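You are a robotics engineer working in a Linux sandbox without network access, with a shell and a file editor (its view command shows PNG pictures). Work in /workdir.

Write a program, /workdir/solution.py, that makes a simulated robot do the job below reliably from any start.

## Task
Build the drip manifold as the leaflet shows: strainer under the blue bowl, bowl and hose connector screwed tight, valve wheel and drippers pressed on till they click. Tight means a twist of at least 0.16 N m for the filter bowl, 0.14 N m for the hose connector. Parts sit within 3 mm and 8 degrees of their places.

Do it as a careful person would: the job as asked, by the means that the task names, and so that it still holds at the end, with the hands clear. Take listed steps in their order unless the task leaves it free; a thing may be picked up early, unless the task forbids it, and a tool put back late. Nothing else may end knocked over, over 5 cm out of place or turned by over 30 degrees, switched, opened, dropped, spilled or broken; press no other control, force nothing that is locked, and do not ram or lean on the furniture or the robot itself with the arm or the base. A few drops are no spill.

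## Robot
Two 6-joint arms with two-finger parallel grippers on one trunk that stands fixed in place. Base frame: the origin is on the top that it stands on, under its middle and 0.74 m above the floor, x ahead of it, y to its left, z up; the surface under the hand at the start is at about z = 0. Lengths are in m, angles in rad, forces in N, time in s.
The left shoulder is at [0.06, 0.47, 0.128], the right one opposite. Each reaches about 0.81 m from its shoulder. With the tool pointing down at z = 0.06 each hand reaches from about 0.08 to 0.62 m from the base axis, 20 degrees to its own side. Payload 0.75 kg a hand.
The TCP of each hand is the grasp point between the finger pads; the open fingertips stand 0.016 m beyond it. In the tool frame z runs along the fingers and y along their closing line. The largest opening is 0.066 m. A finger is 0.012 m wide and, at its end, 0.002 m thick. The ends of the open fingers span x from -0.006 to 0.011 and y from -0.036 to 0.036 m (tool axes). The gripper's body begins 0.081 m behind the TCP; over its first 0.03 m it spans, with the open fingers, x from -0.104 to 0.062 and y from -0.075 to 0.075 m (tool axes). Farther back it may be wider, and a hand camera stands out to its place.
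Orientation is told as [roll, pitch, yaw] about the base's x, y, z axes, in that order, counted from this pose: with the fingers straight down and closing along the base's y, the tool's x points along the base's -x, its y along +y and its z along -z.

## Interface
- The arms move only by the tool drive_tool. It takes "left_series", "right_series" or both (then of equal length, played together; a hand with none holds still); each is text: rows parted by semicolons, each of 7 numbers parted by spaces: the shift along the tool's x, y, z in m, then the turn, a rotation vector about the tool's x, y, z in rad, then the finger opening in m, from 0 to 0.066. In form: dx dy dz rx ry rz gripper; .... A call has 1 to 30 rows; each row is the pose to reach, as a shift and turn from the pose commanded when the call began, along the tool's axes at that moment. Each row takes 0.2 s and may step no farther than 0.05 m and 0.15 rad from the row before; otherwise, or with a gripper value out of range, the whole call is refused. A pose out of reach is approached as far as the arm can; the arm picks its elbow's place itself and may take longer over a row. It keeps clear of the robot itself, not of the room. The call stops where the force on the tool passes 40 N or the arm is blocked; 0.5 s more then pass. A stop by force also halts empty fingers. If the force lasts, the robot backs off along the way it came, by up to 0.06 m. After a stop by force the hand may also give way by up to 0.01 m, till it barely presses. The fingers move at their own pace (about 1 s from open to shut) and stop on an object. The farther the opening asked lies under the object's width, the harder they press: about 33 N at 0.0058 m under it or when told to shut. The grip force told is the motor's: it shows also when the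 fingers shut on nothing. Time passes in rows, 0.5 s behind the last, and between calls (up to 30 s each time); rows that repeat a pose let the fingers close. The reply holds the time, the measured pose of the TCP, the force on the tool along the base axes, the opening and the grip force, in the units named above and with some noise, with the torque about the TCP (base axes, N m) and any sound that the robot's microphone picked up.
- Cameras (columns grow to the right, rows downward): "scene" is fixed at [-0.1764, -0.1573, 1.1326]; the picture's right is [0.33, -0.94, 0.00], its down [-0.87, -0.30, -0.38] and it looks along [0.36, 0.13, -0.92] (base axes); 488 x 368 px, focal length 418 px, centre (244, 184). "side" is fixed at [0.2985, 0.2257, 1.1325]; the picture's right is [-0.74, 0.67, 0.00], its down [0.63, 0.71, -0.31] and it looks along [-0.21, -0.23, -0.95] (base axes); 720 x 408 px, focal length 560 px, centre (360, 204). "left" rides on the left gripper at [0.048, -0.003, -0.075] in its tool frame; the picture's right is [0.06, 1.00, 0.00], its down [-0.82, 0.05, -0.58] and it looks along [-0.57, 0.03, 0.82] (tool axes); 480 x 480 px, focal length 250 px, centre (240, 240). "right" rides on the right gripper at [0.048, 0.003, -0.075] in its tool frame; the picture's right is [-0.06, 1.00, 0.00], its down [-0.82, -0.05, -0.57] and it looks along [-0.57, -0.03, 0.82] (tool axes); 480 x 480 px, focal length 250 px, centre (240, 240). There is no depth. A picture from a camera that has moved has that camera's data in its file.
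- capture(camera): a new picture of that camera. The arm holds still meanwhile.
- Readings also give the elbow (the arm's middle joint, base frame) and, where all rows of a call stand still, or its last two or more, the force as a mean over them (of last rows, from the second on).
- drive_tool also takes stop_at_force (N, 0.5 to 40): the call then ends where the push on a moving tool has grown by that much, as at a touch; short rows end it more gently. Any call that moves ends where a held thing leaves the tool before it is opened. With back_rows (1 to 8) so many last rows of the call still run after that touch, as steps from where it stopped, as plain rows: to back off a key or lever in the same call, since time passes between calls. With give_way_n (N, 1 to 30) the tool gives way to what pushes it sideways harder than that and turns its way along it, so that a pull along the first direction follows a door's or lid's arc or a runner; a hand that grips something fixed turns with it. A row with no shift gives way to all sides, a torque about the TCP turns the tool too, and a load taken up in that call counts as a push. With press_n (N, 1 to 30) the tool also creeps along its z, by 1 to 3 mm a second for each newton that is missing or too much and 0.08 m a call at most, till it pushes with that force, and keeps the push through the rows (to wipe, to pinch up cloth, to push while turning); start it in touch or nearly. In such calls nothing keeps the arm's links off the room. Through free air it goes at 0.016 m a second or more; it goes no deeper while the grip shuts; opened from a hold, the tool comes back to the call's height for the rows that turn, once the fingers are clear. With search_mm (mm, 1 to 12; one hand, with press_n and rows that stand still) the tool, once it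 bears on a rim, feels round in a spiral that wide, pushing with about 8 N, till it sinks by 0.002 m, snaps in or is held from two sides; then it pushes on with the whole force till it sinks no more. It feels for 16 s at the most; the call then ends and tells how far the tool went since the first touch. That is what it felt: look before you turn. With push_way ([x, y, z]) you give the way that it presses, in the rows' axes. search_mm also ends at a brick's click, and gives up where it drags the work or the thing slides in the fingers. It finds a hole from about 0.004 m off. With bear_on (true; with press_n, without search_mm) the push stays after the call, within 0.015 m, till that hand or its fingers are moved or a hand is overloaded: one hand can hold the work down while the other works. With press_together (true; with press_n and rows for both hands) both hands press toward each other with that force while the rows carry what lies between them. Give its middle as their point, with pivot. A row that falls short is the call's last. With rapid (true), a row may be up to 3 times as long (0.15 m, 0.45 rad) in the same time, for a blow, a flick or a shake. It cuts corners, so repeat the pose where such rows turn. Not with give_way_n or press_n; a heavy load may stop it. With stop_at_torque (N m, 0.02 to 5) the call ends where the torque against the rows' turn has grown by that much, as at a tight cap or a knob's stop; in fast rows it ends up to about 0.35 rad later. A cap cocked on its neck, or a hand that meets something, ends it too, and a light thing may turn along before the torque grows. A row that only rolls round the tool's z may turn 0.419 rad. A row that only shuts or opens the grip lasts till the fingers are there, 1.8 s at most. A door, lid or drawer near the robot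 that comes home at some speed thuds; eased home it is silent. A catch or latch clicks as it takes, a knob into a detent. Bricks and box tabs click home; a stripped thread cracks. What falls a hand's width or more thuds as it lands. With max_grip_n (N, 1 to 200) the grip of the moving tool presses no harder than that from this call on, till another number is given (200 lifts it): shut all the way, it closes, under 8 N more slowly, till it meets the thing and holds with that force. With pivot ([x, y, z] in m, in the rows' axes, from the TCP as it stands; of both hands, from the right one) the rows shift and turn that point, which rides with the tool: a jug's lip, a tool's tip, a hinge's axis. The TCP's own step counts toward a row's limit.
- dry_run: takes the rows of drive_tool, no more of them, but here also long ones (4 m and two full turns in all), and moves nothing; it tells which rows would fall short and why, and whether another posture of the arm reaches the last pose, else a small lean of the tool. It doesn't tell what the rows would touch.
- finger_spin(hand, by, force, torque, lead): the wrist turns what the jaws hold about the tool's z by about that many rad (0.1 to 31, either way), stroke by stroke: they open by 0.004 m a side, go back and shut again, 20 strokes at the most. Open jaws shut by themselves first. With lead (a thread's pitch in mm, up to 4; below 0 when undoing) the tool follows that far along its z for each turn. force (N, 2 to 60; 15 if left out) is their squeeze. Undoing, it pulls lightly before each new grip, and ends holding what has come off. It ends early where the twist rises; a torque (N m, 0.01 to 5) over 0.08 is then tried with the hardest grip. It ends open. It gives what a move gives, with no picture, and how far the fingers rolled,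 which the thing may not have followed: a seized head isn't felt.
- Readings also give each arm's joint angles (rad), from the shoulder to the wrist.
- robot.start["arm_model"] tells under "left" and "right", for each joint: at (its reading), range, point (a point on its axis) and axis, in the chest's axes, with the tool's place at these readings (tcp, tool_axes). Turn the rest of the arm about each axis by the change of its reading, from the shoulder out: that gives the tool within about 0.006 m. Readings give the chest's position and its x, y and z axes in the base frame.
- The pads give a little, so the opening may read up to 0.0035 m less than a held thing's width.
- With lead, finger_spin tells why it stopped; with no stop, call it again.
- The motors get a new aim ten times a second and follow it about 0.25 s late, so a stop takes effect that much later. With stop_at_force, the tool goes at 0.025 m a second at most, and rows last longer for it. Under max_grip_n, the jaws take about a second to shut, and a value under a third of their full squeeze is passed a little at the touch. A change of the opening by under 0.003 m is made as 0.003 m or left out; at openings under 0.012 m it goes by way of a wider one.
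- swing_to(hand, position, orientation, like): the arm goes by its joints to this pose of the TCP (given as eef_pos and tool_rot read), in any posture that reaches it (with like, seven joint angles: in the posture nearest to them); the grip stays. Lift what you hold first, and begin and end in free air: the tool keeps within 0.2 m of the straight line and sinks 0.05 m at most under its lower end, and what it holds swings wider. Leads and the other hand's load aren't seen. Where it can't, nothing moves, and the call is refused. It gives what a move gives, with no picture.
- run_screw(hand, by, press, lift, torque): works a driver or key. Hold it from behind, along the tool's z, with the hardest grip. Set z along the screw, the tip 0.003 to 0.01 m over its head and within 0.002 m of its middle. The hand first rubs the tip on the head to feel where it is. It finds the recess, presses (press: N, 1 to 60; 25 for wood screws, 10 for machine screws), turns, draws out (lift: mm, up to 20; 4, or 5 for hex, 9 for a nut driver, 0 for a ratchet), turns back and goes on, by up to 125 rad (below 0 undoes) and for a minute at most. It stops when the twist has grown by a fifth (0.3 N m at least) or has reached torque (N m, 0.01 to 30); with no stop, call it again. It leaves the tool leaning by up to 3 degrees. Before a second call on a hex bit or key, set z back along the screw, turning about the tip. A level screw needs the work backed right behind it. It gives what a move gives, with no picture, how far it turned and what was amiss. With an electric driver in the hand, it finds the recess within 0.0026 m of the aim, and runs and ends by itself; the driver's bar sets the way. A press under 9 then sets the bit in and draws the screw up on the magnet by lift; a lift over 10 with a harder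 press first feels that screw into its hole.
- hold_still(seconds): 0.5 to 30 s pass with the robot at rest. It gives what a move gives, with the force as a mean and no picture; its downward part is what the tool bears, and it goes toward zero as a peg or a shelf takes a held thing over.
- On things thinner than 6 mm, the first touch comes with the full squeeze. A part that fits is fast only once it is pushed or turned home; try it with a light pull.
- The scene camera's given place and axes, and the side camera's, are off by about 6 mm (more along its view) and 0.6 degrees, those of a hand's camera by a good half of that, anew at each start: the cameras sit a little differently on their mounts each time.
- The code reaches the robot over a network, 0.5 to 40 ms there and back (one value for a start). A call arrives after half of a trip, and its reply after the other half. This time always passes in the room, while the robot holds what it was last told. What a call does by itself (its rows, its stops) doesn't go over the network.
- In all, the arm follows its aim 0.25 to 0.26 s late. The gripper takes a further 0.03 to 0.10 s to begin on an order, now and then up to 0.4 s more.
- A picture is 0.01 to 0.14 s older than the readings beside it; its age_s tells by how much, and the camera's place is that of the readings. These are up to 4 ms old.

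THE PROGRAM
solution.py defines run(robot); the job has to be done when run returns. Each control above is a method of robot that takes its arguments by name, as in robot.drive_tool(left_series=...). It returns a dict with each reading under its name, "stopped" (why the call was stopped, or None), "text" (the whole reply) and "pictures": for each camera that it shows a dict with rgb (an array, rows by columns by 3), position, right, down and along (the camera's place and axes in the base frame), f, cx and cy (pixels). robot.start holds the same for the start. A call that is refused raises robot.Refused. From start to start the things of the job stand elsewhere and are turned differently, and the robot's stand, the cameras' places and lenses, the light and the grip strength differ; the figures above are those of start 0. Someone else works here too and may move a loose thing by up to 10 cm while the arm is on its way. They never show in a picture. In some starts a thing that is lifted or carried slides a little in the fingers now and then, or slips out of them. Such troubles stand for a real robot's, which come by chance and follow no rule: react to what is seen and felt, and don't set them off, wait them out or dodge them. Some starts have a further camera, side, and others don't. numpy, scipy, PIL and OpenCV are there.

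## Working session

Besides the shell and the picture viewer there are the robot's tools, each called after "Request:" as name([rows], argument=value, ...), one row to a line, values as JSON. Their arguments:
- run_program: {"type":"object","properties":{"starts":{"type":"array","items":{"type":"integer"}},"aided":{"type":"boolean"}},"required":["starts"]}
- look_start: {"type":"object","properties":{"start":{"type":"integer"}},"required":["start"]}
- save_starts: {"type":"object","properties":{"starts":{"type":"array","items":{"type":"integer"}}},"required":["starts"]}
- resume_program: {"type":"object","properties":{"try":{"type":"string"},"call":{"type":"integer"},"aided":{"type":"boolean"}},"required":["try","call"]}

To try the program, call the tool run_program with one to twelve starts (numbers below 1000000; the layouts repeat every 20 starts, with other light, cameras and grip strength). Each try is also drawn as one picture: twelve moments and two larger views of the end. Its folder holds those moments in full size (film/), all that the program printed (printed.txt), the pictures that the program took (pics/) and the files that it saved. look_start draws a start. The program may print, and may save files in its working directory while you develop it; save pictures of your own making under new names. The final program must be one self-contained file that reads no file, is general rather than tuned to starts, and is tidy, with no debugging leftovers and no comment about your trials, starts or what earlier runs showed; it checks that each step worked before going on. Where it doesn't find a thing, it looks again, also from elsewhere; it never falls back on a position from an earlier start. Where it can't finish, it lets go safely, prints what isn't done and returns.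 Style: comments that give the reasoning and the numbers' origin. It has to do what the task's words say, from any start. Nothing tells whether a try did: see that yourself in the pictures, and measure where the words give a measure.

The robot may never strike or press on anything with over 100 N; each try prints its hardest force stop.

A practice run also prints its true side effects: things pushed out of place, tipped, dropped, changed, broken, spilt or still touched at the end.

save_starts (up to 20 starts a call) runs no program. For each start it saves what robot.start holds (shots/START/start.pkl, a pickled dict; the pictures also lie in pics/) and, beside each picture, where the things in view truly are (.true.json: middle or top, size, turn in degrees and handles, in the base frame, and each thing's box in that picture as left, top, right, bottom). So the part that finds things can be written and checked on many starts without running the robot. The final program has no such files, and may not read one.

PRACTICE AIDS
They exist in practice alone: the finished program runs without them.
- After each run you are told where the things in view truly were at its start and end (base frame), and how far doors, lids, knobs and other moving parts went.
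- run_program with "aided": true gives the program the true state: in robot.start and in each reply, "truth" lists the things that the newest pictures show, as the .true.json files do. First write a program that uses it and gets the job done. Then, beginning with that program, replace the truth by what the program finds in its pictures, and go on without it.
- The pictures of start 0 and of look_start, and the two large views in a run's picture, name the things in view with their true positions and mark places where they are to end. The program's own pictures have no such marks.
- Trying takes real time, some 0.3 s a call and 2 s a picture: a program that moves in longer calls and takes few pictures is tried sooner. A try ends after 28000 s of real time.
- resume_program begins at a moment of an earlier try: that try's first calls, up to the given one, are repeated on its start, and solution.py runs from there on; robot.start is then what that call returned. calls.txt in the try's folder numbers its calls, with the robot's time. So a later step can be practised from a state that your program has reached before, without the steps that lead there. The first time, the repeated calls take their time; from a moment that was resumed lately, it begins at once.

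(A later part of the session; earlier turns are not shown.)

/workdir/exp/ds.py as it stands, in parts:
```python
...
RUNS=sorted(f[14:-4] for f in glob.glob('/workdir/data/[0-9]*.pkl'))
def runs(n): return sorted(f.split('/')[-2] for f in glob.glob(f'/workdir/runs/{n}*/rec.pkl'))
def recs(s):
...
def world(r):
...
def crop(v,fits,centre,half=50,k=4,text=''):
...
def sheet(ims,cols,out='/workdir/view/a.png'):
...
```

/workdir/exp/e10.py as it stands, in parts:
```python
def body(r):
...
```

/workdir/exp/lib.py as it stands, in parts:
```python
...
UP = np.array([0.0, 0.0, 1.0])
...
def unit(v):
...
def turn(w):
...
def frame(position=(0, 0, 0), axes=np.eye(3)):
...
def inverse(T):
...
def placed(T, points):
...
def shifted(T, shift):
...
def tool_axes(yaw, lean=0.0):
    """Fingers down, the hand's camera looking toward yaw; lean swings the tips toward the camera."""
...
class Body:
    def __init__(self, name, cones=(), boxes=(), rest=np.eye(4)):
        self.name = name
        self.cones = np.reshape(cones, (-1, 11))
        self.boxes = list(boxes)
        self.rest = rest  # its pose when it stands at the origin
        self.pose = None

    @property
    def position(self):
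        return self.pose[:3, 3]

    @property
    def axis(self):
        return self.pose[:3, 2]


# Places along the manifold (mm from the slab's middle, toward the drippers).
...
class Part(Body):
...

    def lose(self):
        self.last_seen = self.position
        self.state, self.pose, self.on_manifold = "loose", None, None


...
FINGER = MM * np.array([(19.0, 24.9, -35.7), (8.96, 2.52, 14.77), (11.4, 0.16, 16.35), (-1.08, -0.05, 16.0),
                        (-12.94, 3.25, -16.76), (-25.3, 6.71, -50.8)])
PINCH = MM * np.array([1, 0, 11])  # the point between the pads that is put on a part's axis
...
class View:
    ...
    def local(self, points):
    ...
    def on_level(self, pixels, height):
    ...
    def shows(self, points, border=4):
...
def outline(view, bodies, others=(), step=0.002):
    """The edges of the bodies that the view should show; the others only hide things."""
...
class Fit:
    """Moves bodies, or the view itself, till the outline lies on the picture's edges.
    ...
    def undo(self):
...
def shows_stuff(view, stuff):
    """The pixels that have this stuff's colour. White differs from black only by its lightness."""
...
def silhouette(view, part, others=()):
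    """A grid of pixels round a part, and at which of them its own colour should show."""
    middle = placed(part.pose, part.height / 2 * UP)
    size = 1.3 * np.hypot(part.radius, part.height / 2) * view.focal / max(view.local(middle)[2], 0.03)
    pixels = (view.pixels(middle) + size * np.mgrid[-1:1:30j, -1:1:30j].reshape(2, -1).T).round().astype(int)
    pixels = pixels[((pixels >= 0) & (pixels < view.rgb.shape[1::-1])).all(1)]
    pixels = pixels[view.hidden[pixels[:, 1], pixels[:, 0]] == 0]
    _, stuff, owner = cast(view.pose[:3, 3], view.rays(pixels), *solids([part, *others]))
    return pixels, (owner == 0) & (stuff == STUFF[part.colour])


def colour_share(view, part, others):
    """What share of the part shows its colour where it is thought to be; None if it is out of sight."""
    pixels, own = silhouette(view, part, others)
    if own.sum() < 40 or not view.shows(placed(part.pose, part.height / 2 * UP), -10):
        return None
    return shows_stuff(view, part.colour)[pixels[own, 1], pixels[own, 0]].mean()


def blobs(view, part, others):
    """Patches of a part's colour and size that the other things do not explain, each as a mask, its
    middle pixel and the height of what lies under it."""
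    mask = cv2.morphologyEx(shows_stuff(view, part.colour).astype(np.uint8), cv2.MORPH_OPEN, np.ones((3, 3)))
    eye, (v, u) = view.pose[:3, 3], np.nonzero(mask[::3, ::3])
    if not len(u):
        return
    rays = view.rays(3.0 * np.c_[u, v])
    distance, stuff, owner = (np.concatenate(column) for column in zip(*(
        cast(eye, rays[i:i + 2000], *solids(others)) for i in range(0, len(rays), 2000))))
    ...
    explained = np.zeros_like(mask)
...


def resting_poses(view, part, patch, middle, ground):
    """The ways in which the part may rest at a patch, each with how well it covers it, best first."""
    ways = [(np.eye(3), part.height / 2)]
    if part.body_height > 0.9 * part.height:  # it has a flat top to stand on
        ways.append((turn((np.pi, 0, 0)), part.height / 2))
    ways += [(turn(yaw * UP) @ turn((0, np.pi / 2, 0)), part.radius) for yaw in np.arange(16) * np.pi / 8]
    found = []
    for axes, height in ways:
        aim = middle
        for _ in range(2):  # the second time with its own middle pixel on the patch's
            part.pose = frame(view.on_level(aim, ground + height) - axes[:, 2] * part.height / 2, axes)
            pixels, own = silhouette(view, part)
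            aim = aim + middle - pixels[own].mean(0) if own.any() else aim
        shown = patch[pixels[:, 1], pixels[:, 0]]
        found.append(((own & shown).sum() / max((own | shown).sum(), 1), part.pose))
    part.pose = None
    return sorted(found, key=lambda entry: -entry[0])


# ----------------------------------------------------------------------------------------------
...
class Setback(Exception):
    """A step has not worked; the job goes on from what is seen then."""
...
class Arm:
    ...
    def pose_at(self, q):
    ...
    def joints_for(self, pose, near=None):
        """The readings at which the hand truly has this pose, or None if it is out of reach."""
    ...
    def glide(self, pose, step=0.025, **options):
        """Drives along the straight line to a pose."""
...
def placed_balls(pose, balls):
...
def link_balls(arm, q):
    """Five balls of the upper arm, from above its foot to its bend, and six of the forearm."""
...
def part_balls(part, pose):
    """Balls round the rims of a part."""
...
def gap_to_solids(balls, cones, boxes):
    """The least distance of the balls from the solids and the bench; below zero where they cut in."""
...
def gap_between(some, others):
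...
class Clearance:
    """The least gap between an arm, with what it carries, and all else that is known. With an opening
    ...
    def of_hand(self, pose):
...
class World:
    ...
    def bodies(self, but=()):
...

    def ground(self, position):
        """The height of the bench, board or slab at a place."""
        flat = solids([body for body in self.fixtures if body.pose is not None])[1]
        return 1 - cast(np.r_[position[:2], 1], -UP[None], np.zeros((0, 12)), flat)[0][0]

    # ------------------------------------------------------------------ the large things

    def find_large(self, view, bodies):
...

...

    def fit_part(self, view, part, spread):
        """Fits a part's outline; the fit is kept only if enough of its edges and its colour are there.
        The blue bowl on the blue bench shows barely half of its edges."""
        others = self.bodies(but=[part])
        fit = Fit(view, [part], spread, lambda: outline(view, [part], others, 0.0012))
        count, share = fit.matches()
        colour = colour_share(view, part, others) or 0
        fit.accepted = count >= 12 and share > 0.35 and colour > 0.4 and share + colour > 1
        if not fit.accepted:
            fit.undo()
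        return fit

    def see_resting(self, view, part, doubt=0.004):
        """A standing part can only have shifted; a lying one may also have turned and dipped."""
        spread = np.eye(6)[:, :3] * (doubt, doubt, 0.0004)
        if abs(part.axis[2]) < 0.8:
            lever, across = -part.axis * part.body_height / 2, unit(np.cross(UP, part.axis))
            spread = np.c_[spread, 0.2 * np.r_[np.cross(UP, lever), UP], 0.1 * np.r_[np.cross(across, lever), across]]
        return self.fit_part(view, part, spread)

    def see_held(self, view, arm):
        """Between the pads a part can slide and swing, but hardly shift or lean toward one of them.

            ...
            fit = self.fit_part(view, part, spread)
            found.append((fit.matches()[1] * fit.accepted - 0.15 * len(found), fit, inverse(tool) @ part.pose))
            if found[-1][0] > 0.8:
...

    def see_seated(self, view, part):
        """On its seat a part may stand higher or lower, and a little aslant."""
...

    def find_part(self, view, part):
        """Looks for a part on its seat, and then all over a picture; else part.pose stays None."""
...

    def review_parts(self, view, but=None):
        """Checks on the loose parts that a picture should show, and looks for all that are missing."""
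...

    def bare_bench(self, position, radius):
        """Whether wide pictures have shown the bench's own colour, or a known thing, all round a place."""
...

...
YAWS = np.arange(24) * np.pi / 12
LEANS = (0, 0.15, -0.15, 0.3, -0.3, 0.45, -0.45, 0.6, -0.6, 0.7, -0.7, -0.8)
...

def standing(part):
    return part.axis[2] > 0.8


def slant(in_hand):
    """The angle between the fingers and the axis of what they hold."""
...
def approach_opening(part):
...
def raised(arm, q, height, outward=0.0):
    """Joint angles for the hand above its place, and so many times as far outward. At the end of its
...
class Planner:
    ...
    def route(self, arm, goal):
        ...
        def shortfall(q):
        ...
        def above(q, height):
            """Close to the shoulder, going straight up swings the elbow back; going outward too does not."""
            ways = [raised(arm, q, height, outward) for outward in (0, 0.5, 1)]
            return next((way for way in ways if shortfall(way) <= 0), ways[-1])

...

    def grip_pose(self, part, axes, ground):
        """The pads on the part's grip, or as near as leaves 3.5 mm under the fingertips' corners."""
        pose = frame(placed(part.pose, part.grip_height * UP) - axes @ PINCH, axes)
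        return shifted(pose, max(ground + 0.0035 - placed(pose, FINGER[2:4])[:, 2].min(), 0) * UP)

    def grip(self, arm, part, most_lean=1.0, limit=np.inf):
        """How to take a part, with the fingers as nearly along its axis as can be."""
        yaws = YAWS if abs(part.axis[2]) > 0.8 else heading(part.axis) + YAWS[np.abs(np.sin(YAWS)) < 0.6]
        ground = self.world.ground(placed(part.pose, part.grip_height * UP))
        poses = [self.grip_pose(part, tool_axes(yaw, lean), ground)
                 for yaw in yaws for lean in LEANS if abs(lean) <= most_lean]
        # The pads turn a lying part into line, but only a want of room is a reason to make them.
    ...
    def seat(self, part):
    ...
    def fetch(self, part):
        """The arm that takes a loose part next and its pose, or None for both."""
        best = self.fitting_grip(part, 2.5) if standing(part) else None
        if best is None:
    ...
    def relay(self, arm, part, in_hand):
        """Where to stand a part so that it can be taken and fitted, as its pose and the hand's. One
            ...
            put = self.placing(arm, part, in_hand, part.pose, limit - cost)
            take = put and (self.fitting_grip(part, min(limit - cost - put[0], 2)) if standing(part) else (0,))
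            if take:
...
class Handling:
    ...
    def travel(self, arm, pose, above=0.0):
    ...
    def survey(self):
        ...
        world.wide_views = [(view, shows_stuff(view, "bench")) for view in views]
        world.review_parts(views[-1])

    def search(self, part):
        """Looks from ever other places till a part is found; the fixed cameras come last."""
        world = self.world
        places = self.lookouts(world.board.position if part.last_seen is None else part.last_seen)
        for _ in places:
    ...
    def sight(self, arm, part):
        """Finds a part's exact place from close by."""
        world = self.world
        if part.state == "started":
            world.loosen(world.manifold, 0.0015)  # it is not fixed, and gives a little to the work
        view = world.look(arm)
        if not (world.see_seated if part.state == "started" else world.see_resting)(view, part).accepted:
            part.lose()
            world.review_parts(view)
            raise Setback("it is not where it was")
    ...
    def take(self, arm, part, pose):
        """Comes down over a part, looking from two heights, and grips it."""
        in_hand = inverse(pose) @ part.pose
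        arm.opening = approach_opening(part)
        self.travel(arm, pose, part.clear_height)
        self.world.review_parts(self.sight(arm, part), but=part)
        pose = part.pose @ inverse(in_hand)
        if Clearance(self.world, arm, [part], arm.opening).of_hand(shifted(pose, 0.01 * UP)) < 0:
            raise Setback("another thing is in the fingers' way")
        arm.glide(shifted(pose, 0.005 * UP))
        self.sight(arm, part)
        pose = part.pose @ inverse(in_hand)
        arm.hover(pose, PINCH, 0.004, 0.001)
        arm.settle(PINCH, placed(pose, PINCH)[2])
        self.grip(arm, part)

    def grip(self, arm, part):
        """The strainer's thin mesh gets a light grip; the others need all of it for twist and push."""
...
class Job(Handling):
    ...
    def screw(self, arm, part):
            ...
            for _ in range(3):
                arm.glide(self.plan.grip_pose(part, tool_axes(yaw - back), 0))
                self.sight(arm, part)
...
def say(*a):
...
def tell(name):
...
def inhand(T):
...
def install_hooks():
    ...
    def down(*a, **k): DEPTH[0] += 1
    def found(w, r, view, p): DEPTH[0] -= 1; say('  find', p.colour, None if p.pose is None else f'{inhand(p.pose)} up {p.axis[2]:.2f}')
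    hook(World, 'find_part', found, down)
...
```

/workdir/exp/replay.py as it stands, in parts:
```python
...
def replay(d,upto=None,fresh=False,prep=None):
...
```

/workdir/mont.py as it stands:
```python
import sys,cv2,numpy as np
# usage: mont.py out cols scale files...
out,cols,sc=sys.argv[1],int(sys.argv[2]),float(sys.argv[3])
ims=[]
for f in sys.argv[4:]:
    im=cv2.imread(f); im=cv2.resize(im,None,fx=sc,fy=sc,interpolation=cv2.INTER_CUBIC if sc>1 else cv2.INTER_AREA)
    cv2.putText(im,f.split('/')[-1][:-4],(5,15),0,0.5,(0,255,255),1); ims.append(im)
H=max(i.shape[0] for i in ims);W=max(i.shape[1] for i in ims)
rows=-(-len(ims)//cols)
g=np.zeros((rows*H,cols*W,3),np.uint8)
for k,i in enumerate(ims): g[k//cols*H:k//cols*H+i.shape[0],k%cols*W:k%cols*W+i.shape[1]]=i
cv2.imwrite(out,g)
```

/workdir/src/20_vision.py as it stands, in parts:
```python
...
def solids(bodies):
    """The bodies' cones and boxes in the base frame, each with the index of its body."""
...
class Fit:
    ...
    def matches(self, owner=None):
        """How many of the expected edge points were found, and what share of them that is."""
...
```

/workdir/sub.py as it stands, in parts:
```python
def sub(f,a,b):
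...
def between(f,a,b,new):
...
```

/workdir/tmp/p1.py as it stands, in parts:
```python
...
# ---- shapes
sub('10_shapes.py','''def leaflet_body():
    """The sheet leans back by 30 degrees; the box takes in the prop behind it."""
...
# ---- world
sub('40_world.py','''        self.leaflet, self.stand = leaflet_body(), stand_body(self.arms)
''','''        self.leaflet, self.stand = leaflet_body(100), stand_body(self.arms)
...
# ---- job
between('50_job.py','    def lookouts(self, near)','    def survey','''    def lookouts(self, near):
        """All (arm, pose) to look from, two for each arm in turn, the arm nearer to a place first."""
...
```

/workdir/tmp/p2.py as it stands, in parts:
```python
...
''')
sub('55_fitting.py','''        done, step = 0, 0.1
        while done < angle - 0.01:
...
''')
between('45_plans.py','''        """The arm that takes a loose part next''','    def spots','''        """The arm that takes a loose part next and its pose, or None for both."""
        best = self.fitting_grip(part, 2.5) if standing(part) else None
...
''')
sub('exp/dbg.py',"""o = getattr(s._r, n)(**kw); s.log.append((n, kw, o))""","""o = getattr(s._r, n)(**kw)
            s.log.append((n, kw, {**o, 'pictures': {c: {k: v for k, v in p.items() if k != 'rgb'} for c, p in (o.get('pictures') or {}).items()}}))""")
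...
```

```bash
cd /workdir/exp && export OMP_NUM_THREADS=1 OPENBLAS_NUM_THREADS=1 && cat > f5.py <<'E'
from ds import *
ims=[]
for a in sys.argv[1:]:
    s,i,k=a.split(':'); s=s if s in RUNS else [x for x in runs('0') if x.endswith(s)][-1]
    r=[r for r in recs(s) if r['i']==int(i)][0]; w,a,v=world(r); P=w.parts[int(k)]; fits=[]
    for p in w.parts:
        if p.state=='loose': p.pose=None
    old=w.fit_part
    def fp(view,part,spread):
        f=old(view,part,spread)
        if part is P: fits.append((f,part.pose)); print('  ',part.position*1000,f'up {part.axis[2]:.1f} {f.matches()[0]} {f.matches()[1]:.2f}',f.accepted)
        return f
    w.fit_part=fp; T=[t['centre'] for t in r['truth'] if t['name']==P.name]; print(s,i,T); w.review_parts(v)
    m=shows_stuff(v,P.colour).astype(np.uint8); v.rgb=v.rgb.copy(); v.rgb[(m>0)&(cv2.erode(m,np.ones((3,3)))==0)]=0
    ims.append(crop(v,[f for f,p in fits if p is P.pose],P.position if P.pose is not None else np.array(T[0]),40,3,f'{s} {i}'))
sheet(ims,5)
E
python3 f5.py 103:11:3 105:11:3 102:8:4 108:8:0 215:16:0 215:20:0 213:11:7 210:34:7 217:20:7 210:22:2
```

```text
103 11 [[0.074, 0.119, 0.018]]
   [ 74.6 120.    9. ] up 1.0 52 0.60 True
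   [ 69.8 112.8  24.6] up 0.0 68 0.69 True
   [ 76.3 129.5  24.7] up -0.0 71 0.65 True
   [ 69.8 113.3  25. ] up -0.0 71 0.66 True
105 11 [[0.033, 0.118, 0.018]]
   [-22. 326.   9.] up 1.0 27 0.36 False
   [-30.2 324.2  24.8] up -0.0 46 0.46 True
   [-28.  321.6  24.7] up 0.0 21 0.22 False
   [-24.4 324.5  25. ] up -0.0 34 0.38 True
   [-16.2 296.   24.7] up 0.0 23 0.29 False
   [-12.7 280.2  24.7] up 0.0 22 0.37 False
   [-12.5 297.8  24.7] up 0.0 18 0.27 False
   [-14.3 224.9  24.7] up 0.0 24 0.60 False
   [ -7.3 208.6  24.7] up 0.0 20 0.47 False
   [-18.  219.   24.7] up 0.0 40 0.83 False
   [ 307.7 -229.5    0. ] up 1.0 0 0.00 False
   [ 310.8 -214.7   15.7] up 0.0 0 0.00 False
   [ 311.  -224.5   15.7] up 0.0 0 0.00 False
   [ 306.8 -212.8   15.7] up 0.0 0 0.00 False
102 8 [[0.017, 0.33, 0.022], [0.018, 0.28, 0.022]]
   [ 27.8 276.3   9.1] up 1.0 32 1.00 True
   [ 29.3 281.   18.9] up -0.0 38 1.00 True
   [ 25.3 279.9  18.8] up 0.0 37 1.00 True
   [ 32.8 280.9  18.9] up -0.0 37 0.95 True
108 8 [[0.104, 0.222, 0.037]]
   [ 93.  327.6  17.1] up 0.1 25 1.00 True
   [ 93.2 272.6  22.8] up -0.1 25 1.00 True
   [112.3 322.8  17.4] up 0.1 34 0.89 True
017_start215 16 [[0.174, 0.24, 0.037]]
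017_start215 20 [[0.174, 0.24, 0.037]]
017_start213 11 [[0.116, 0.33, 0.022], [0.11, 0.28, 0.022]]
   [136.5 327.5   9. ] up 1.0 59 1.00 True
   [139.8 319.9  18.9] up -0.0 65 0.65 True
   [144.7 324.2  18.9] up -0.0 51 0.53 True
017_start210 34 [[0.18, -0.344, 0.022], [0.182, -0.294, 0.022]]
   [-183.7   52.5   -0. ] up 1.0 0 0.00 False
   [-174.8   48.6    9.9] up 0.0 0 0.00 False
   [-188.1   54.2    9.9] up 0.0 0 0.00 False
   [-186.2   56.6    9.9] up 0.0 0 0.00 False
017_start217 20 [[0.094, 0.338, 0.022], [0.093, 0.288, 0.022]]
   [110.1 345.1  18.9] up 0.0 27 0.53 False
   [103.8 346.7  18.9] up 0.0 24 0.52 True
   [ 98.9 346.7  18.9] up 0.0 31 0.69 False
017_start210 22 [[0.104, -0.176, 0.03]]
```

View /workdir/view/a.png

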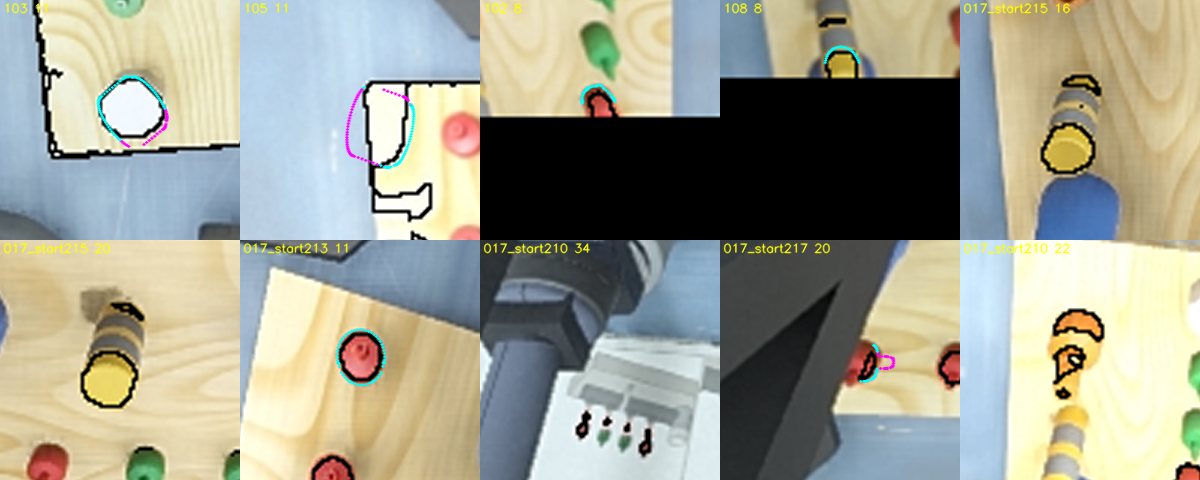

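```bash
cd /workdir && for s in 210 216; do grep -E "large|leaflet" runs/017_start$s/log.txt | cut -c1-110 | awk '{$1=""} $0!=l{print} {l=$0}'; done; grep -h -A3 '"manifold leaflet"' shots/10/*.true.json shots/10/pics/*.true.json shots/16/pics/*.true.json shots/12/pics/*.true.json 2>/dev/null | tr -d ' \n' | cut -c1-400; echo; grep -n -B7 -A3 -m1 "no clear way" runs/015_start105/log.txt | cut -c1-150; grep -h "leaflet" runs/017*/log.txt | awk '{print $NF}' | sort | uniq -c;  python3 mont.py view/a.png 3 0.9 runs/017_start210/pics/000_scene.png runs/017_start210/d0034.jpg >/dev/null; python3 - <<'E'
import cv2,numpy as np,glob
f=[x for x in sorted(glob.glob('runs/017_start210/pics/*.png'))]; print(len(f),[x.split('/')[-1][:-4] for x in f][:18])
a=[cv2.resize(cv2.imread(x),(440,400)) for x in ['runs/017_start210/pics/000_scene.png','runs/017_start210/d0034.jpg','runs/017_start210/d0025.jpg']]; cv2.imwrite('view/a.png',np.hstack(a))
E
```

```text
 large {'manifold': 0.88, 'board': 0.81, 'leaflet': 0.67}
 leaflet (array([-145. , 67.1, 0. ]), np.float64(80.7)) 0.004
 leaflet (array([-145.9, 65.8, 0. ]), np.float64(80.1)) 0.004
 large {'manifold': 0.86, 'board': 0.87, 'leaflet': 0.67}
 leaflet (array([-164.8, 155.9, 0. ]), np.float64(99.3)) 0.02
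 leaflet (array([-168.6, 169.8, 0. ]), np.float64(98.3)) 0.004

54-  36   find green None
55-  38  look l loc=1 [(0, 0.0), (117, 1.0)] bias [ 0.  -0.1  0.1] man [ 144.5 -143.2] -92.4 t=70
56-  38   resting blue ok=1 85 0.76 foot [ 92.9 315.1   9. ] axis [0. 0.] 
57-  39   hover 0.13
58-  41   jaws 0 -> 41.4 33.3
59-  41   gripped foot [-19.    0.   50.7] axis [25.  0.]
60-  42 == filter bowl held
61:  42   ** SETBACK there is no clear way
62-  43   jaws 0 -> 41.4 33.0
63-  44 == filter bowl held
64-  44   ** SETBACK there is no clear way
     51 0.004
      3 0.02
     16 0.67}
      2 0.79}
      2 0.83}
      2 0.84}
      4 0.85}
      2 0.86}
      4 0.89}
      2 0.94}
      2 0.95}
24 ['000_left', '000_right', '000_scene', '000_side', '001_scene', '002_side', '008_scene', '009_side', '011_right', '015_right', '019_left', '023_left', '027_left', '031_right', '034_right', '038_right', '044_right', '047_right']
```

View /workdir/view/a.png

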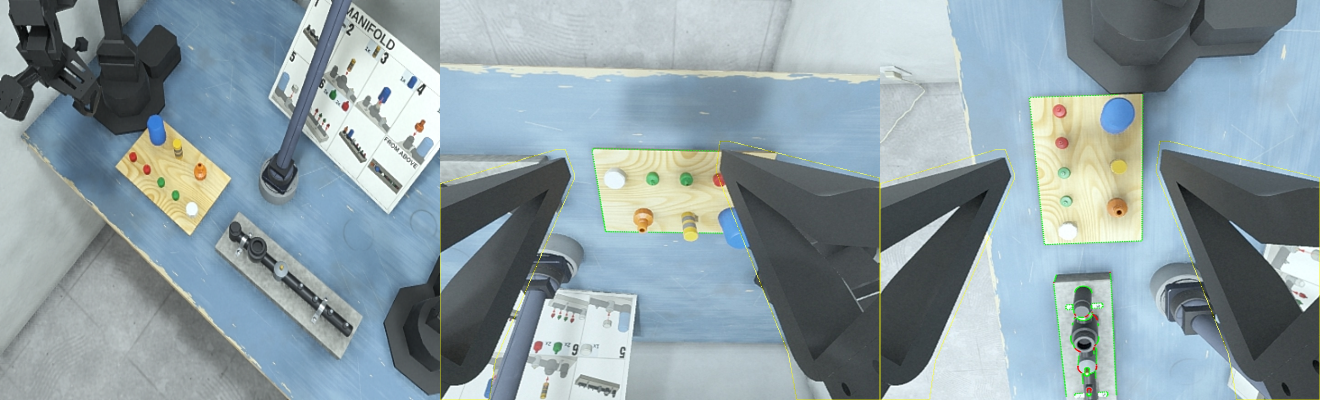

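```bash
cd /workdir/exp && export OMP_NUM_THREADS=1 OPENBLAS_NUM_THREADS=1 && cat wall.py | head -20; cat > r1.py <<'E'
from replay import *
import numpy as np
np.set_printoptions(suppress=True,precision=0,linewidth=200)
M,j,r=replay('015_start105',42)
w=j.world; a=w.arms[0]; p=a.held; w.bodies()
rest,pose=j.plan.relay(a,p,p.in_hand); goal=M.raised(a,a.joints_for(pose),pose[2,3]+0.03); gap=M.Clearance(w,a)
def why(q):
    h,l=M.placed_balls(a.pose_at(q),gap.hand),M.link_balls(a,q); B=np.vstack([h,l])
    d={b.name:M.gap_to_solids(B,*M.solids([b])) for b in w.bodies(but=[p])}; d['wall']=0.59-(B[:,1]+B[:,3]).max(); d['self']=M.gap_between(h,l[:5]); k=min(d,key=d.get); return f'{k[:5]} {d[k]*1000:.0f}'
print(a.pose[:3,3]*1000,why(a.q),a.pose_at(goal)[:3,3]*1000,why(goal),np.round(a.q,2).tolist(),np.round(goal,2).tolist())
for h in (0.13,0.16,0.2,0.25,0.31):
    print(h,[why(M.raised(a,a.q,h,o)) for o in (0,.5,1)],[why(M.raised(a,goal,h,o)) for o in (0,.5,1)],[why(q) for q in np.linspace(M.raised(a,a.q,h,.5),M.raised(a,goal,h),7)])
E
timeout 200 python3 r1.py
```

```text
import sys; sys.path.insert(0,'/workdir/exp')
from lib import *
WS=pickle.load(open('exp/layouts.pkl','rb'))
ims=[]
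for s in (0,1,3,5,8,10,12,16):
    d=pickle.load(open(f'shots/{s}/start.pkl','rb'))
    v=View(d['pictures']['scene'])
    g=np.mgrid[0.7:-0.4:-0.003,0.8:-0.8:-0.003,0:1].transpose(1,2,3,0)[:,:,0]
    im=cv2.remap(v.rgb,v.pixels(g).astype(np.float32),None,cv2.INTER_LINEAR)
    for y in (0.59,-0.59,0.65,-0.65): 
        c=int((0.8-y)/0.003); im[::4,c]=(255,0,0) if abs(y)<0.6 else (0,255,0)
    cv2.putText(im,str(s),(5,25),0,0.9,(255,255,0),2)
    ims.append(im)
cv2.imwrite('view/a.png',np.vstack([np.hstack(ims[i:i+2]) for i in range(0,8,2)])[...,::-1])
[ 92.7 312.4  89.7] wall 24 [ 11.4 151.4  92.9] stand 16 [1.33, -0.2, 2.35, 0.07, 1.41, 0.06] [1.84, 0.22, 1.8, -0.16, 1.46, -0.42]
0.13 ['wall 3', 'wall 22', 'wall 41'] ['stand 12', 'stand -0', 'stand -18'] ['wall 22', 'wall 40', 'wall 59', 'stand 46', 'stand 14', 'stand -2', 'stand 12']
0.16 ['wall -9', 'wall 25', 'wall 58'] ['stand 6', 'stand -13', 'stand -41'] ['wall 25', 'wall 41', 'wall 58', 'stand 47', 'stand 14', 'stand -5', 'stand 6']
0.2 ['wall -18', 'wall 34', 'stand 86'] ['stand -1', 'stand -36', 'stand -41'] ['wall 34', 'wall 48', 'wall 62', 'stand 49', 'stand 15', 'stand -7', 'stand -1']
0.25 ['wall -23', 'wall 53', 'stand 84'] ['stand -7', 'stand -54', 'wall 2'] ['wall 53', 'wall 63', 'wall 74', 'stand 55', 'stand 21', 'stand -5', 'stand -7']
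0.31 ['wall -200', 'wall -200', 'wall -200'] ['wall -56', 'wall -56', 'wall -56'] ['wall -200', 'wall -217', 'wall -220', 'wall -208', 'wall -174', 'wall -122', 'wall -56']
```

```bash
cd /workdir && cat > exp/slides.py <<'E'
import re,glob,sys,numpy as np,collections
def v(s): return np.array([float(x) for x in s.split()])
np.set_printoptions(suppress=True,linewidth=200,precision=1)
for f in sorted(sum((glob.glob(f'runs/{a}*/log.txt') for a in sys.argv[1:]),[])):
    c=collections.Counter(); out=[]
    for l in open(f):
        if '==' in l: part=l.split()[2]
        if 'SETBACK' in l: c[part+': '+l.split('SETBACK')[1].strip()[:50]]+=1
        m=re.search(r'foot \[(.*?)\] axis \[(.*?)\]',l)
        if 'gripped' in l: g=np.r_[v(m.group(1)),v(m.group(2))]
        if '  held ' in l:
            h=np.r_[v(m.group(1)),v(m.group(2))]
            if np.abs(h-g).max()>3 or 'ok=0' in l: out.append(' '.join(l.split()[:6])+f' {(h-g)[[0,2,3]]}'); g=h
    if out or c: print(f[5:-8],out[:6],dict(c))
E
python3 exp/slides.py 013 014 015 017
```

```text
Traceback (most recent call last):
  File "/workdir/exp/slides.py", line 13, in <module>
    if np.abs(h-g).max()>3 or 'ok=0' in l: out.append(' '.join(l.split()[:6])+f' {(h-g)[[0,2,3]]}'); g=h
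                ^
NameError: name 'g' is not defined
```

```bash
cd /workdir && python3 exp/slides.py 015 017; grep -h SETBACK runs/01[34]*/log.txt | cut -c5-80 | sort | uniq -c; grep -n "up -\?0.[0-4]" runs/015_start1{03,05,06,08,09,11,12}/log.txt | grep -v white | cut -c1-140 | head
```

```text
015_start102 [] {'strainer: it is not where it was': 35}
015_start103 ['58 held blue ok=1 59 0.80 [-4.3  5.9  1.7]', '470 held red ok=1 35 0.83 [ 0.8  0.  -4.6]'] {'valve: it is not where it was': 3}
015_start104 ['40 held yellow ok=1 112 0.93 [ 1.1  3.3 -0.8]'] {'strainer: it is not where it was': 35}
015_start105 ['49 held blue ok=0 26 0.37 [0. 0. 0.]', '325 held white ok=1 55 0.80 [ 6.7 -8.4 -3.1]'] {'filter: there is no clear way': 3, 'valve: it is not where it was': 1}
015_start106 ['494 held red ok=1 29 1.00 [ 1.6 -1.7 -5.9]', '528 held red ok=1 35 1.00 [ 2.6 -3.3 -1.1]', '645 held green ok=1 34 0.94 [ 3.  -4.4 -5.8]'] {'valve: it is not where it was': 1, 'red: it has missed its seat': 1, 'green: it is not where it was': 1}
015_start107 [] {'strainer: it is not where it was': 22}
015_start108 ['68 held blue ok=1 43 0.59 [-4.4  1.3  3.8]'] {'green: it is not where it was': 1}
015_start109 [] {'valve: it is not where it was': 2}
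015_start111 ['581 held red ok=1 36 0.97 [ 2.9 -1.9 -6.8]'] {'valve: it is not where it was': 1}
015_start112 ['94 held blue ok=0 41 0.55 [0. 0. 0.]', '591 held red ok=1 36 0.80 [ 0.6 -0.2 -3.2]'] {'filter: it is not where it was': 1}
017_start216 ['40 held yellow ok=1 123 0.98 [ 0.6  3.3 -0.3]'] {}
     11    ** SETBACK it is not where it was
     47    ** SETBACK no hand can get at it
runs/015_start106/log.txt:50:  39   find green foot [ 11.7 176.2  18.7] axis [52.9 21.9] up 0.00
runs/015_start106/log.txt:566: 584   find green foot [276.9 -80.6   9.6] axis [-14.9  55.3] up 0.01
runs/015_start108/log.txt:72:  58   find green foot [ 24.2 164.   18.7] axis [ 22.1 -52.9] up -0.00
```

```bash
cd /workdir && export OMP_NUM_THREADS=1 OPENBLAS_NUM_THREADS=1 && python3 - <<'E'
from sub import *
between('25_finding.py',"def resting_poses",None,'''def resting_poses(view, part, patch, middle, ground):
    """The likeliest ways in which the part rests at a patch: standing, and the three others that cover
    the patch best. Of a standing part only the top may show its colour."""
    ways = [(np.eye(3), part.height / 2)]
    if part.body_height > 0.9 * part.height:  # it has a flat top to stand on
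        ways.append((turn((np.pi, 0, 0)), part.height / 2))
    ways += [(turn(yaw * UP) @ turn((0, np.pi / 2, 0)), part.radius) for yaw in np.arange(16) * np.pi / 8]
    part, found = copy.copy(part), []
    for axes, height in ways:
        aim = middle
        for _ in range(2):  # the second time with its own middle pixel on the patch's
            part.pose = frame(view.on_level(aim, ground + height) - axes[:, 2] * part.height / 2, axes)
            pixels, own = silhouette(view, part)
            aim = aim + middle - pixels[own].mean(0) if own.any() else aim
        found.append((cover(view, part, patch), part.pose))
    poses = [found[0][1]] + [pose for _, pose in sorted(found[1:], key=lambda entry: -entry[0])[:3]]
    by_top = frame(view.on_level(middle, ground + part.height - 0.004) * (1, 1, 0) + ground * UP)
    return poses + [by_top] * bool(np.linalg.norm(by_top - poses[0]) > 0.005)
''')
sub('25_finding.py',"def blobs(",'''def cover(view, part, patch):
    """How well a part and a patch of its colour cover each other, from 0 to 1."""
    pixels, own = silhouette(view, part)
    shown = patch[pixels[:, 1], pixels[:, 0]]
    return (own & shown).sum() / max((own | shown).sum(), 1)


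def blobs(''')
sub('25_finding.py',"    middle = placed(part.pose, part.height / 2 * UP)\n    size = 1.3 * np.hypot(part.radius, part.height / 2) * view.focal / max(view.local(middle)[2], 0.03)\n    pixels = (view.pixels(middle)","    size = 1.3 * np.hypot(part.radius, part.height / 2) * view.focal / max(view.local(part.middle)[2], 0.03)\n    pixels = (view.pixels(part.middle)")
sub('25_finding.py',"view.shows(placed(part.pose, part.height / 2 * UP), -10)","view.shows(part.middle, -10)")
sub('10_shapes.py',"    def lose(self):",'''    @property
    def middle(self):
        return placed(self.pose, self.height / 2 * UP)

    @property
    def upright(self):
        return self.axis[2] > 0.98

    def lose(self):''')
between('40_world.py',"    def fit_part","    def see_held",'''    def fit_part(self, view, part, spread):
        """Fits a part's outline; the fit is kept only if enough of its edges and its colour are there.
        The blue bowl on the blue bench shows barely half of its edges, and glare may hide its colour."""
        others = self.bodies(but=[part])
        fit = Fit(view, [part], spread, lambda: outline(view, [part], others, 0.0012))
        count, share = fit.matches()
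        colour = colour_share(view, part, others) or 0
        fit.accepted = count >= 12 and share > 0.35 and colour > 0.1 and share + min(colour, 0.6) > 0.98
        fit.quality = fit.accepted * (share + 0.15 * (part.colour == "blue"))
        if not fit.accepted:
            fit.undo()
        return fit

    def see_resting(self, view, part):
        """A standing part can only have shifted; any other may also have turned and dipped."""
        spread = np.eye(6)[:, :3] * (0.004, 0.004, 0.002 if 0.3 < part.axis[2] < 0.98 else 0.0004)
        if abs(part.axis[2]) < 0.98:
            lever, across = -part.axis * part.body_height / 2, unit(np.cross(UP, part.axis))
            spread = np.c_[spread, 0.25 * np.r_[np.cross(UP, lever), UP], 0.1 * np.r_[np.cross(across, lever), across]]
        return self.fit_part(view, part, spread)

''')
sub('40_world.py',"found.append((fit.matches()[1] * fit.accepted - 0.15 * len(found)","found.append((fit.quality - 0.15 * len(found)")
between('40_world.py',"    def find_part","    def bare_bench",'''    def guesses(self, view, part):
        """Poses in which a part may rest at the patches of its colour, or lean on its own seat."""
        for blob in blobs(view, part, self.bodies(but=[part])):
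            for pose in resting_poses(view, part, *blob):
                yield shifted(pose, (self.ground(pose[:3, 3]) - blob[2]) * UP)
        if part.starts and view.located:
            for tilt, yaw in np.mgrid[0.3:0.7:0.3, 0:6:np.pi / 4].reshape(2, -1).T:
                yield self.manifold.pose @ frame(part.seat + 0.7 * part.depth * UP, turn(yaw * UP) @ turn((0, tilt, 0)))

    def find_part(self, view, part, within=np.inf, least=0.0):
        """Looks for a part all over a picture, or so near to where it was; returns whether it is found.

        Parts stand unless they have fallen, so any other pose has to be wholly in view and to fit better."""
        before, best, trial = part.pose, None, part.pose is not None and within < 0.05
        for part.pose in [before] * trial + list(self.guesses(view, part)):
            if (before is None or np.linalg.norm(part.position - before[:3, 3]) < within) and self.on_bench(view, part):
                quality = self.see_resting(view, part).quality
                whole = view.shows(part_balls(part, part.pose)[:, :3]).all()
                belief = quality - (0.5 if part.upright else 0.72 if whole else 2)
                covered = cover(view, part, shows_stuff(view, part.colour))
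                if belief > 0 and covered > 0.25 and belief + covered / 2 > least:
                    least, best = belief + covered / 2, part.pose
        part.pose = before if best is None else best
        return best is not None

    def find_missing(self, view, part):
        if part.starts and view.located:
            part.on_manifold = frame(part.seat + part.depth / 2 * UP)
            if self.see_seated(view, part).quality > 0.6:
                part.state = "started"
                return
            part.pose = part.on_manifold = None
        self.find_part(view, part)

    def review_parts(self, view, but=None):
        """Checks on the loose parts that a picture should show and looks for all that are missing. One
        that was out of sight may have been moved into it."""
        unseen = [part for part in self.parts if part.state == "loose" and part is not but]
        for part in list(unseen):
            if part.pose is not None and np.linalg.norm(part.position - view.pose[:3, 3]) < 0.45:
                share = colour_share(view, part, self.bodies(but=[part]))
                if self.see_resting(view, part).accepted or share is not None and share > 0.25:
                    unseen.remove(part)
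                elif share is not None:
                    part.lose()
        for part in sorted(unseen, key=lambda part: part.pose is not None):
            if part.pose is None:
                self.find_missing(view, part)
            elif view.located:
                self.find_part(view, part, within=0.12, least=0.6)

    def on_bench(self, view, part):
        """Whether the picture shows bench, board or slab round a part, and not floor or wall."""
        angle = np.arange(16) * np.pi / 8
        ring = part.middle * (1, 1, 0) + 0.045 * np.c_[np.cos(angle), np.sin(angle), 0 * angle]
        u, v = view.pixels(ring[view.shows(ring)]).round().astype(int).T
        return self.ground(part.position) > 0.005 or shows_stuff(view, "bench")[v, u].sum() >= 0.25 * len(u)

''')
sub('50_job.py',"""        if not (world.see_seated if part.state == "started" else world.see_resting)(view, part).accepted:
""","""        if part.state == "started":
            seen = world.see_seated(view, part).accepted
        else:
            seen = world.see_resting(view, part).quality > 0.8 and part.upright or world.find_part(view, part, 0.04)
        if not seen:
""")
sub('50_job.py',"""        in_hand = inverse(pose) @ part.pose
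        arm.opening = approach_opening(part)
        self.travel(arm, pose, part.clear_height)
        self.world.review_parts(self.sight(arm, part), but=part)
        pose = part.pose @ inverse(in_hand)
        if Clearance(self.world, arm, [part], arm.opening).of_hand(shifted(pose, 0.01 * UP)) < 0:
            raise Setback("another thing is in the fingers' way")
        arm.glide(shifted(pose, 0.005 * UP))
        self.sight(arm, part)
        pose = part.pose @ inverse(in_hand)
""","""        arm.opening = approach_opening(part)
        self.travel(arm, pose, part.clear_height)
        for first in (True, False):
            middle, axis = part.middle, part.axis
            view = self.sight(arm, part)
            if np.linalg.norm(part.middle - middle) > 0.025 or part.axis @ axis < 0.95:
                raise Setback("it does not lie as it seemed")
            pose = self.plan.grip_pose(part, turn(np.cross(axis, part.axis)[2] * UP) @ pose[:3, :3])
            if first:
                self.world.review_parts(view, but=part)
                if Clearance(self.world, arm, [part], arm.opening).of_hand(shifted(pose, 0.01 * UP)) < 0:
                    raise Setback("another thing is in the fingers' way")
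                arm.glide(shifted(pose, 0.005 * UP))
""")
sub('45_plans.py',"""    def grip_pose(self, part, axes, ground):
        \"\"\"The pads on the part's grip, or as near as leaves 3.5 mm under the fingertips' corners.\"\"\"
        pose = frame(placed(part.pose, part.grip_height * UP) - axes @ PINCH, axes)
        return shifted(pose, max(ground + 0.0035 - placed(pose, FINGER[2:4])[:, 2].min(), 0) * UP)
""","""    def grip_pose(self, part, axes):
        \"\"\"The pads on the part's grip, or as near as leaves 3.5 mm under the fingertips' corners.\"\"\"
        grip = placed(part.pose, part.grip_height * UP)
        pose = frame(grip - axes @ PINCH, axes)
        return shifted(pose, max(self.world.ground(grip) + 0.0035 - placed(pose, FINGER[2:4])[:, 2].min(), 0) * UP)
""")
sub('45_plans.py',"""        ground = self.world.ground(placed(part.pose, part.grip_height * UP))
        poses = [self.grip_pose(part, tool_axes(yaw, lean), ground)
                 for yaw in yaws for lean in LEANS if abs(lean) <= most_lean]""","""        poses = [self.grip_pose(part, tool_axes(yaw, lean)) for yaw in yaws for lean in LEANS if abs(lean) <= most_lean]""")
sub('45_plans.py',"yaws = YAWS if abs(part.axis[2]) > 0.8 else","yaws = YAWS if abs(part.axis[2]) > 0.98 else")
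sub('45_plans.py',"def standing(part):\n    return part.axis[2] > 0.8\n\n\n","")
sub('45_plans.py',"if standing(part) else None","if part.upright else None")
sub('45_plans.py',"if standing(part) else (0,)","if part.upright else (0,)")
sub('55_fitting.py',"tool_axes(yaw - back), 0))","tool_axes(yaw - back)))")
between('40_world.py',"        flat = solids([body","\n    # ------------------------------------------------------------------ the large","""        for body in self.fixtures:
            half = body.boxes[0][1]
            if (np.abs((position - body.position) @ body.pose[:3, :2]) < half[:2]).all():
                return 2 * half[2]
        return 0.0
""")
sub('45_plans.py',"""            ways = [raised(arm, q, height, outward) for outward in (0, 0.5, 1)]
            return next((way for way in ways if shortfall(way) <= 0), ways[-1])""","""            ways = [raised(arm, q, height, outward) for outward in (0, 0.5, -0.5, 1)]
            return min(ways, key=lambda way: max(shortfall(way), 0))""")
sub('45_plans.py','''"""Close to the shoulder, going straight up swings the elbow back; going outward too does not."""''','''"""Up aslant, where going straight up would swing the elbow back or graze the mast."""''')
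sub('50_job.py',"""        world.review_parts(views[-1])
""","""        world.review_parts(views[-1])
        for part in world.parts:  # one that is not known could be knocked over
            if part.pose is None:
                with contextlib.suppress(Setback):
                    self.search(part)
""")
sub('exp/dbg.py',"def found(w, r, view, p): DEPTH[0] -= 1; say('  find', p.colour, None if p.pose is None else f'{inhand(p.pose)} up {p.axis[2]:.2f}')","""def found(w, r, view, p, within=9, least=0):
        DEPTH[0] -= 1
        if r or not least: say('  find', p.colour, within, f'{inhand(p.pose)} up {p.axis[2]:.2f}' if r else None, tell(p.name) if r and within < 1 else '')""")
E
cat src/[0-9]*.py exp/dbg.py > exp/lib.py; cd exp; time timeout 560 python3 f1.py
```

```text
102 8[  ..... ] 11[........] 51[y ..... ] 66[X       ]
103 7[  ..... ] 11[........] 346[.....] 352[     ] 356[.....] 366[.....] 680[]
104 8[  .. .. ] 11[........]
105 8[  .. .. ] 11[...w..g.] 644[]
106 7[  .. .. ] 10[........] 313[.....] 326[.....] 676[]
107 8[  ..... ] 11[........] 44[y .. .. ] 47[y       ] 50[y.......] 53[ .......] 57[   X    ] 60[y       ]
108 8[y ..... ] 11[........] 621[]
109 8[. ..... ] 11[........] 336[.....] 338[.....] 650[]
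111 8[. ..... ] 11[........] 361[.....] 663[]
112 22[  .. .. ] 25[........] 103[...... ] 618[]
102 8[  ..... ] 11[........] 13[........] 15[........]
107 8[  ..... ] 11[........] 13[........] 16[........] 20[. ......]
210 22[y.......] 25[........] 27[........] 30[........] 34[.... .. ]
213 8[  ..... ] 11[.......X] 14[........] 18[. ......]
214 8[  .. .. ] 11[........] 13[........] 16[........] 20[. ..... ]
215 8[  ..... ] 11[........] 13[........] 16[........] 20[. ......]
216 21[. ..... ] 24[........] 26[........] 28[........]
217 8[  ..... ] 11[........] 13[........] 16[........] 20[. ..... ]
218 7[y ..... ] 10[........] 12[...L....] 14[........]
219 8[. ..... ] 11[........] 13[........] 15[........]
220 8[y ..... ] 12[........] 14[........] 17[........] 21[........]
221 8[. ..... ] 11[........] 13[........] 15[........]
{'.': 584, 'X': 3, 'L': 1, 'y': 9, 'b': 0, 'o': 0, 'w': 1, 'r': 0, 'g': 1}
real	1m24.515s
user	2m31.947s
sys	0m0.666s
```

```bash
cd /workdir/exp && export OMP_NUM_THREADS=1 OPENBLAS_NUM_THREADS=1 && sed -i "s/; fits=\[\]/; fits=[]; P.starts=k=='0'/; s/if part is P: fits.append((f,part.pose));/if part is P and f.quality>0.5: fits.append((f,part.pose));/" f5.py && python3 f5.py 102:66:0 102:51:0 107:44:0 107:47:0 107:57:3 218:12:3 102:37:0 104:66:0 107:41:0 105:11:5
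```

```text
102 66 [[0.164, -0.053, 0.101]]
   [171.1 -61.3  29.6] up 1.0 25 0.51 True
   [171.3 -61.1  85.6] up -1.0 25 0.52 True
   [162.1 -46.7  75.9] up 1.0 50 0.70 True
   [155.7 -51.3  77. ] up 0.9 79 0.96 True
   [163.4 -61.7  76.3] up 1.0 40 0.83 True
   [175.6 -58.   74.1] up 1.0 40 0.85 True
   [145.7 -43.4  77.4] up 0.8 106 0.62 True
   [154.5 -51.5  73.4] up 0.9 74 1.00 True
   [152.7 -55.5  73.7] up 0.9 56 0.89 True
102 51 [[0.164, -0.053, 0.101]]
   [156.9 -51.7  77.5] up 0.9 117 0.87 True
   [155.1 -53.1  76.2] up 0.9 144 0.99 True
   [155.  -50.5  74.8] up 0.9 132 1.00 True
   [153.8 -50.7  72.9] up 0.9 121 0.90 True
   [152.9 -54.6  71.2] up 0.9 136 0.88 True
107 44 [[0.149, -0.052, 0.098]]
   [132. -55.  79.] up 0.8 157 0.81 True
   [134.1 -52.9  76.1] up 0.8 32 0.67 True
   [132.9 -52.8  78.2] up 0.8 118 0.67 True
   [130.2 -54.9  77.5] up 0.8 177 0.94 True
   [130.3 -54.8  76.3] up 0.8 172 0.92 True
107 47 [[0.149, -0.052, 0.098]]
   [134.6 -53.   79.3] up 0.8 174 0.89 True
   [152.9 -57.9  76.6] up 1.0 42 0.65 True
   [134.2 -53.2  77.3] up 0.8 182 0.94 True
   [133.9 -53.4  76.9] up 0.8 183 0.94 True
   [134.3 -53.5  77.6] up 0.8 182 0.95 True
107 57 [[0.064, 0.137, 0.018]]
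   [ 282.2 -154.7   16.5] up -0.1 36 0.82 True
   [ 300.  -153.9   15. ] up 0.1 29 0.67 True
017_start218 12 [[0.042, 0.112, 0.018]]
   [ 35.8 324.7  24. ] up 0.1 42 0.54 True
   [ 18.7 325.7  25.2] up -0.1 52 0.61 True
   [ 43.2 114.2   9. ] up 1.0 52 0.60 True
   [ 43.8 106.7  24.7] up 0.0 82 0.75 True
   [ 46.1 123.7  24.6] up 0.0 86 0.77 True
   [ 43.6 123.9  24.7] up -0.0 96 0.87 True
102 37 [[0.165, -0.053, 0.1]]
104 66 [[0.174, -0.065, 0.098]]
107 41 [[0.149, -0.052, 0.098]]
105 11 [[0.025, 0.223, 0.022], [0.029, 0.173, 0.022]]
   [ 19.5 222.8   9. ] up 1.0 34 0.62 True
```

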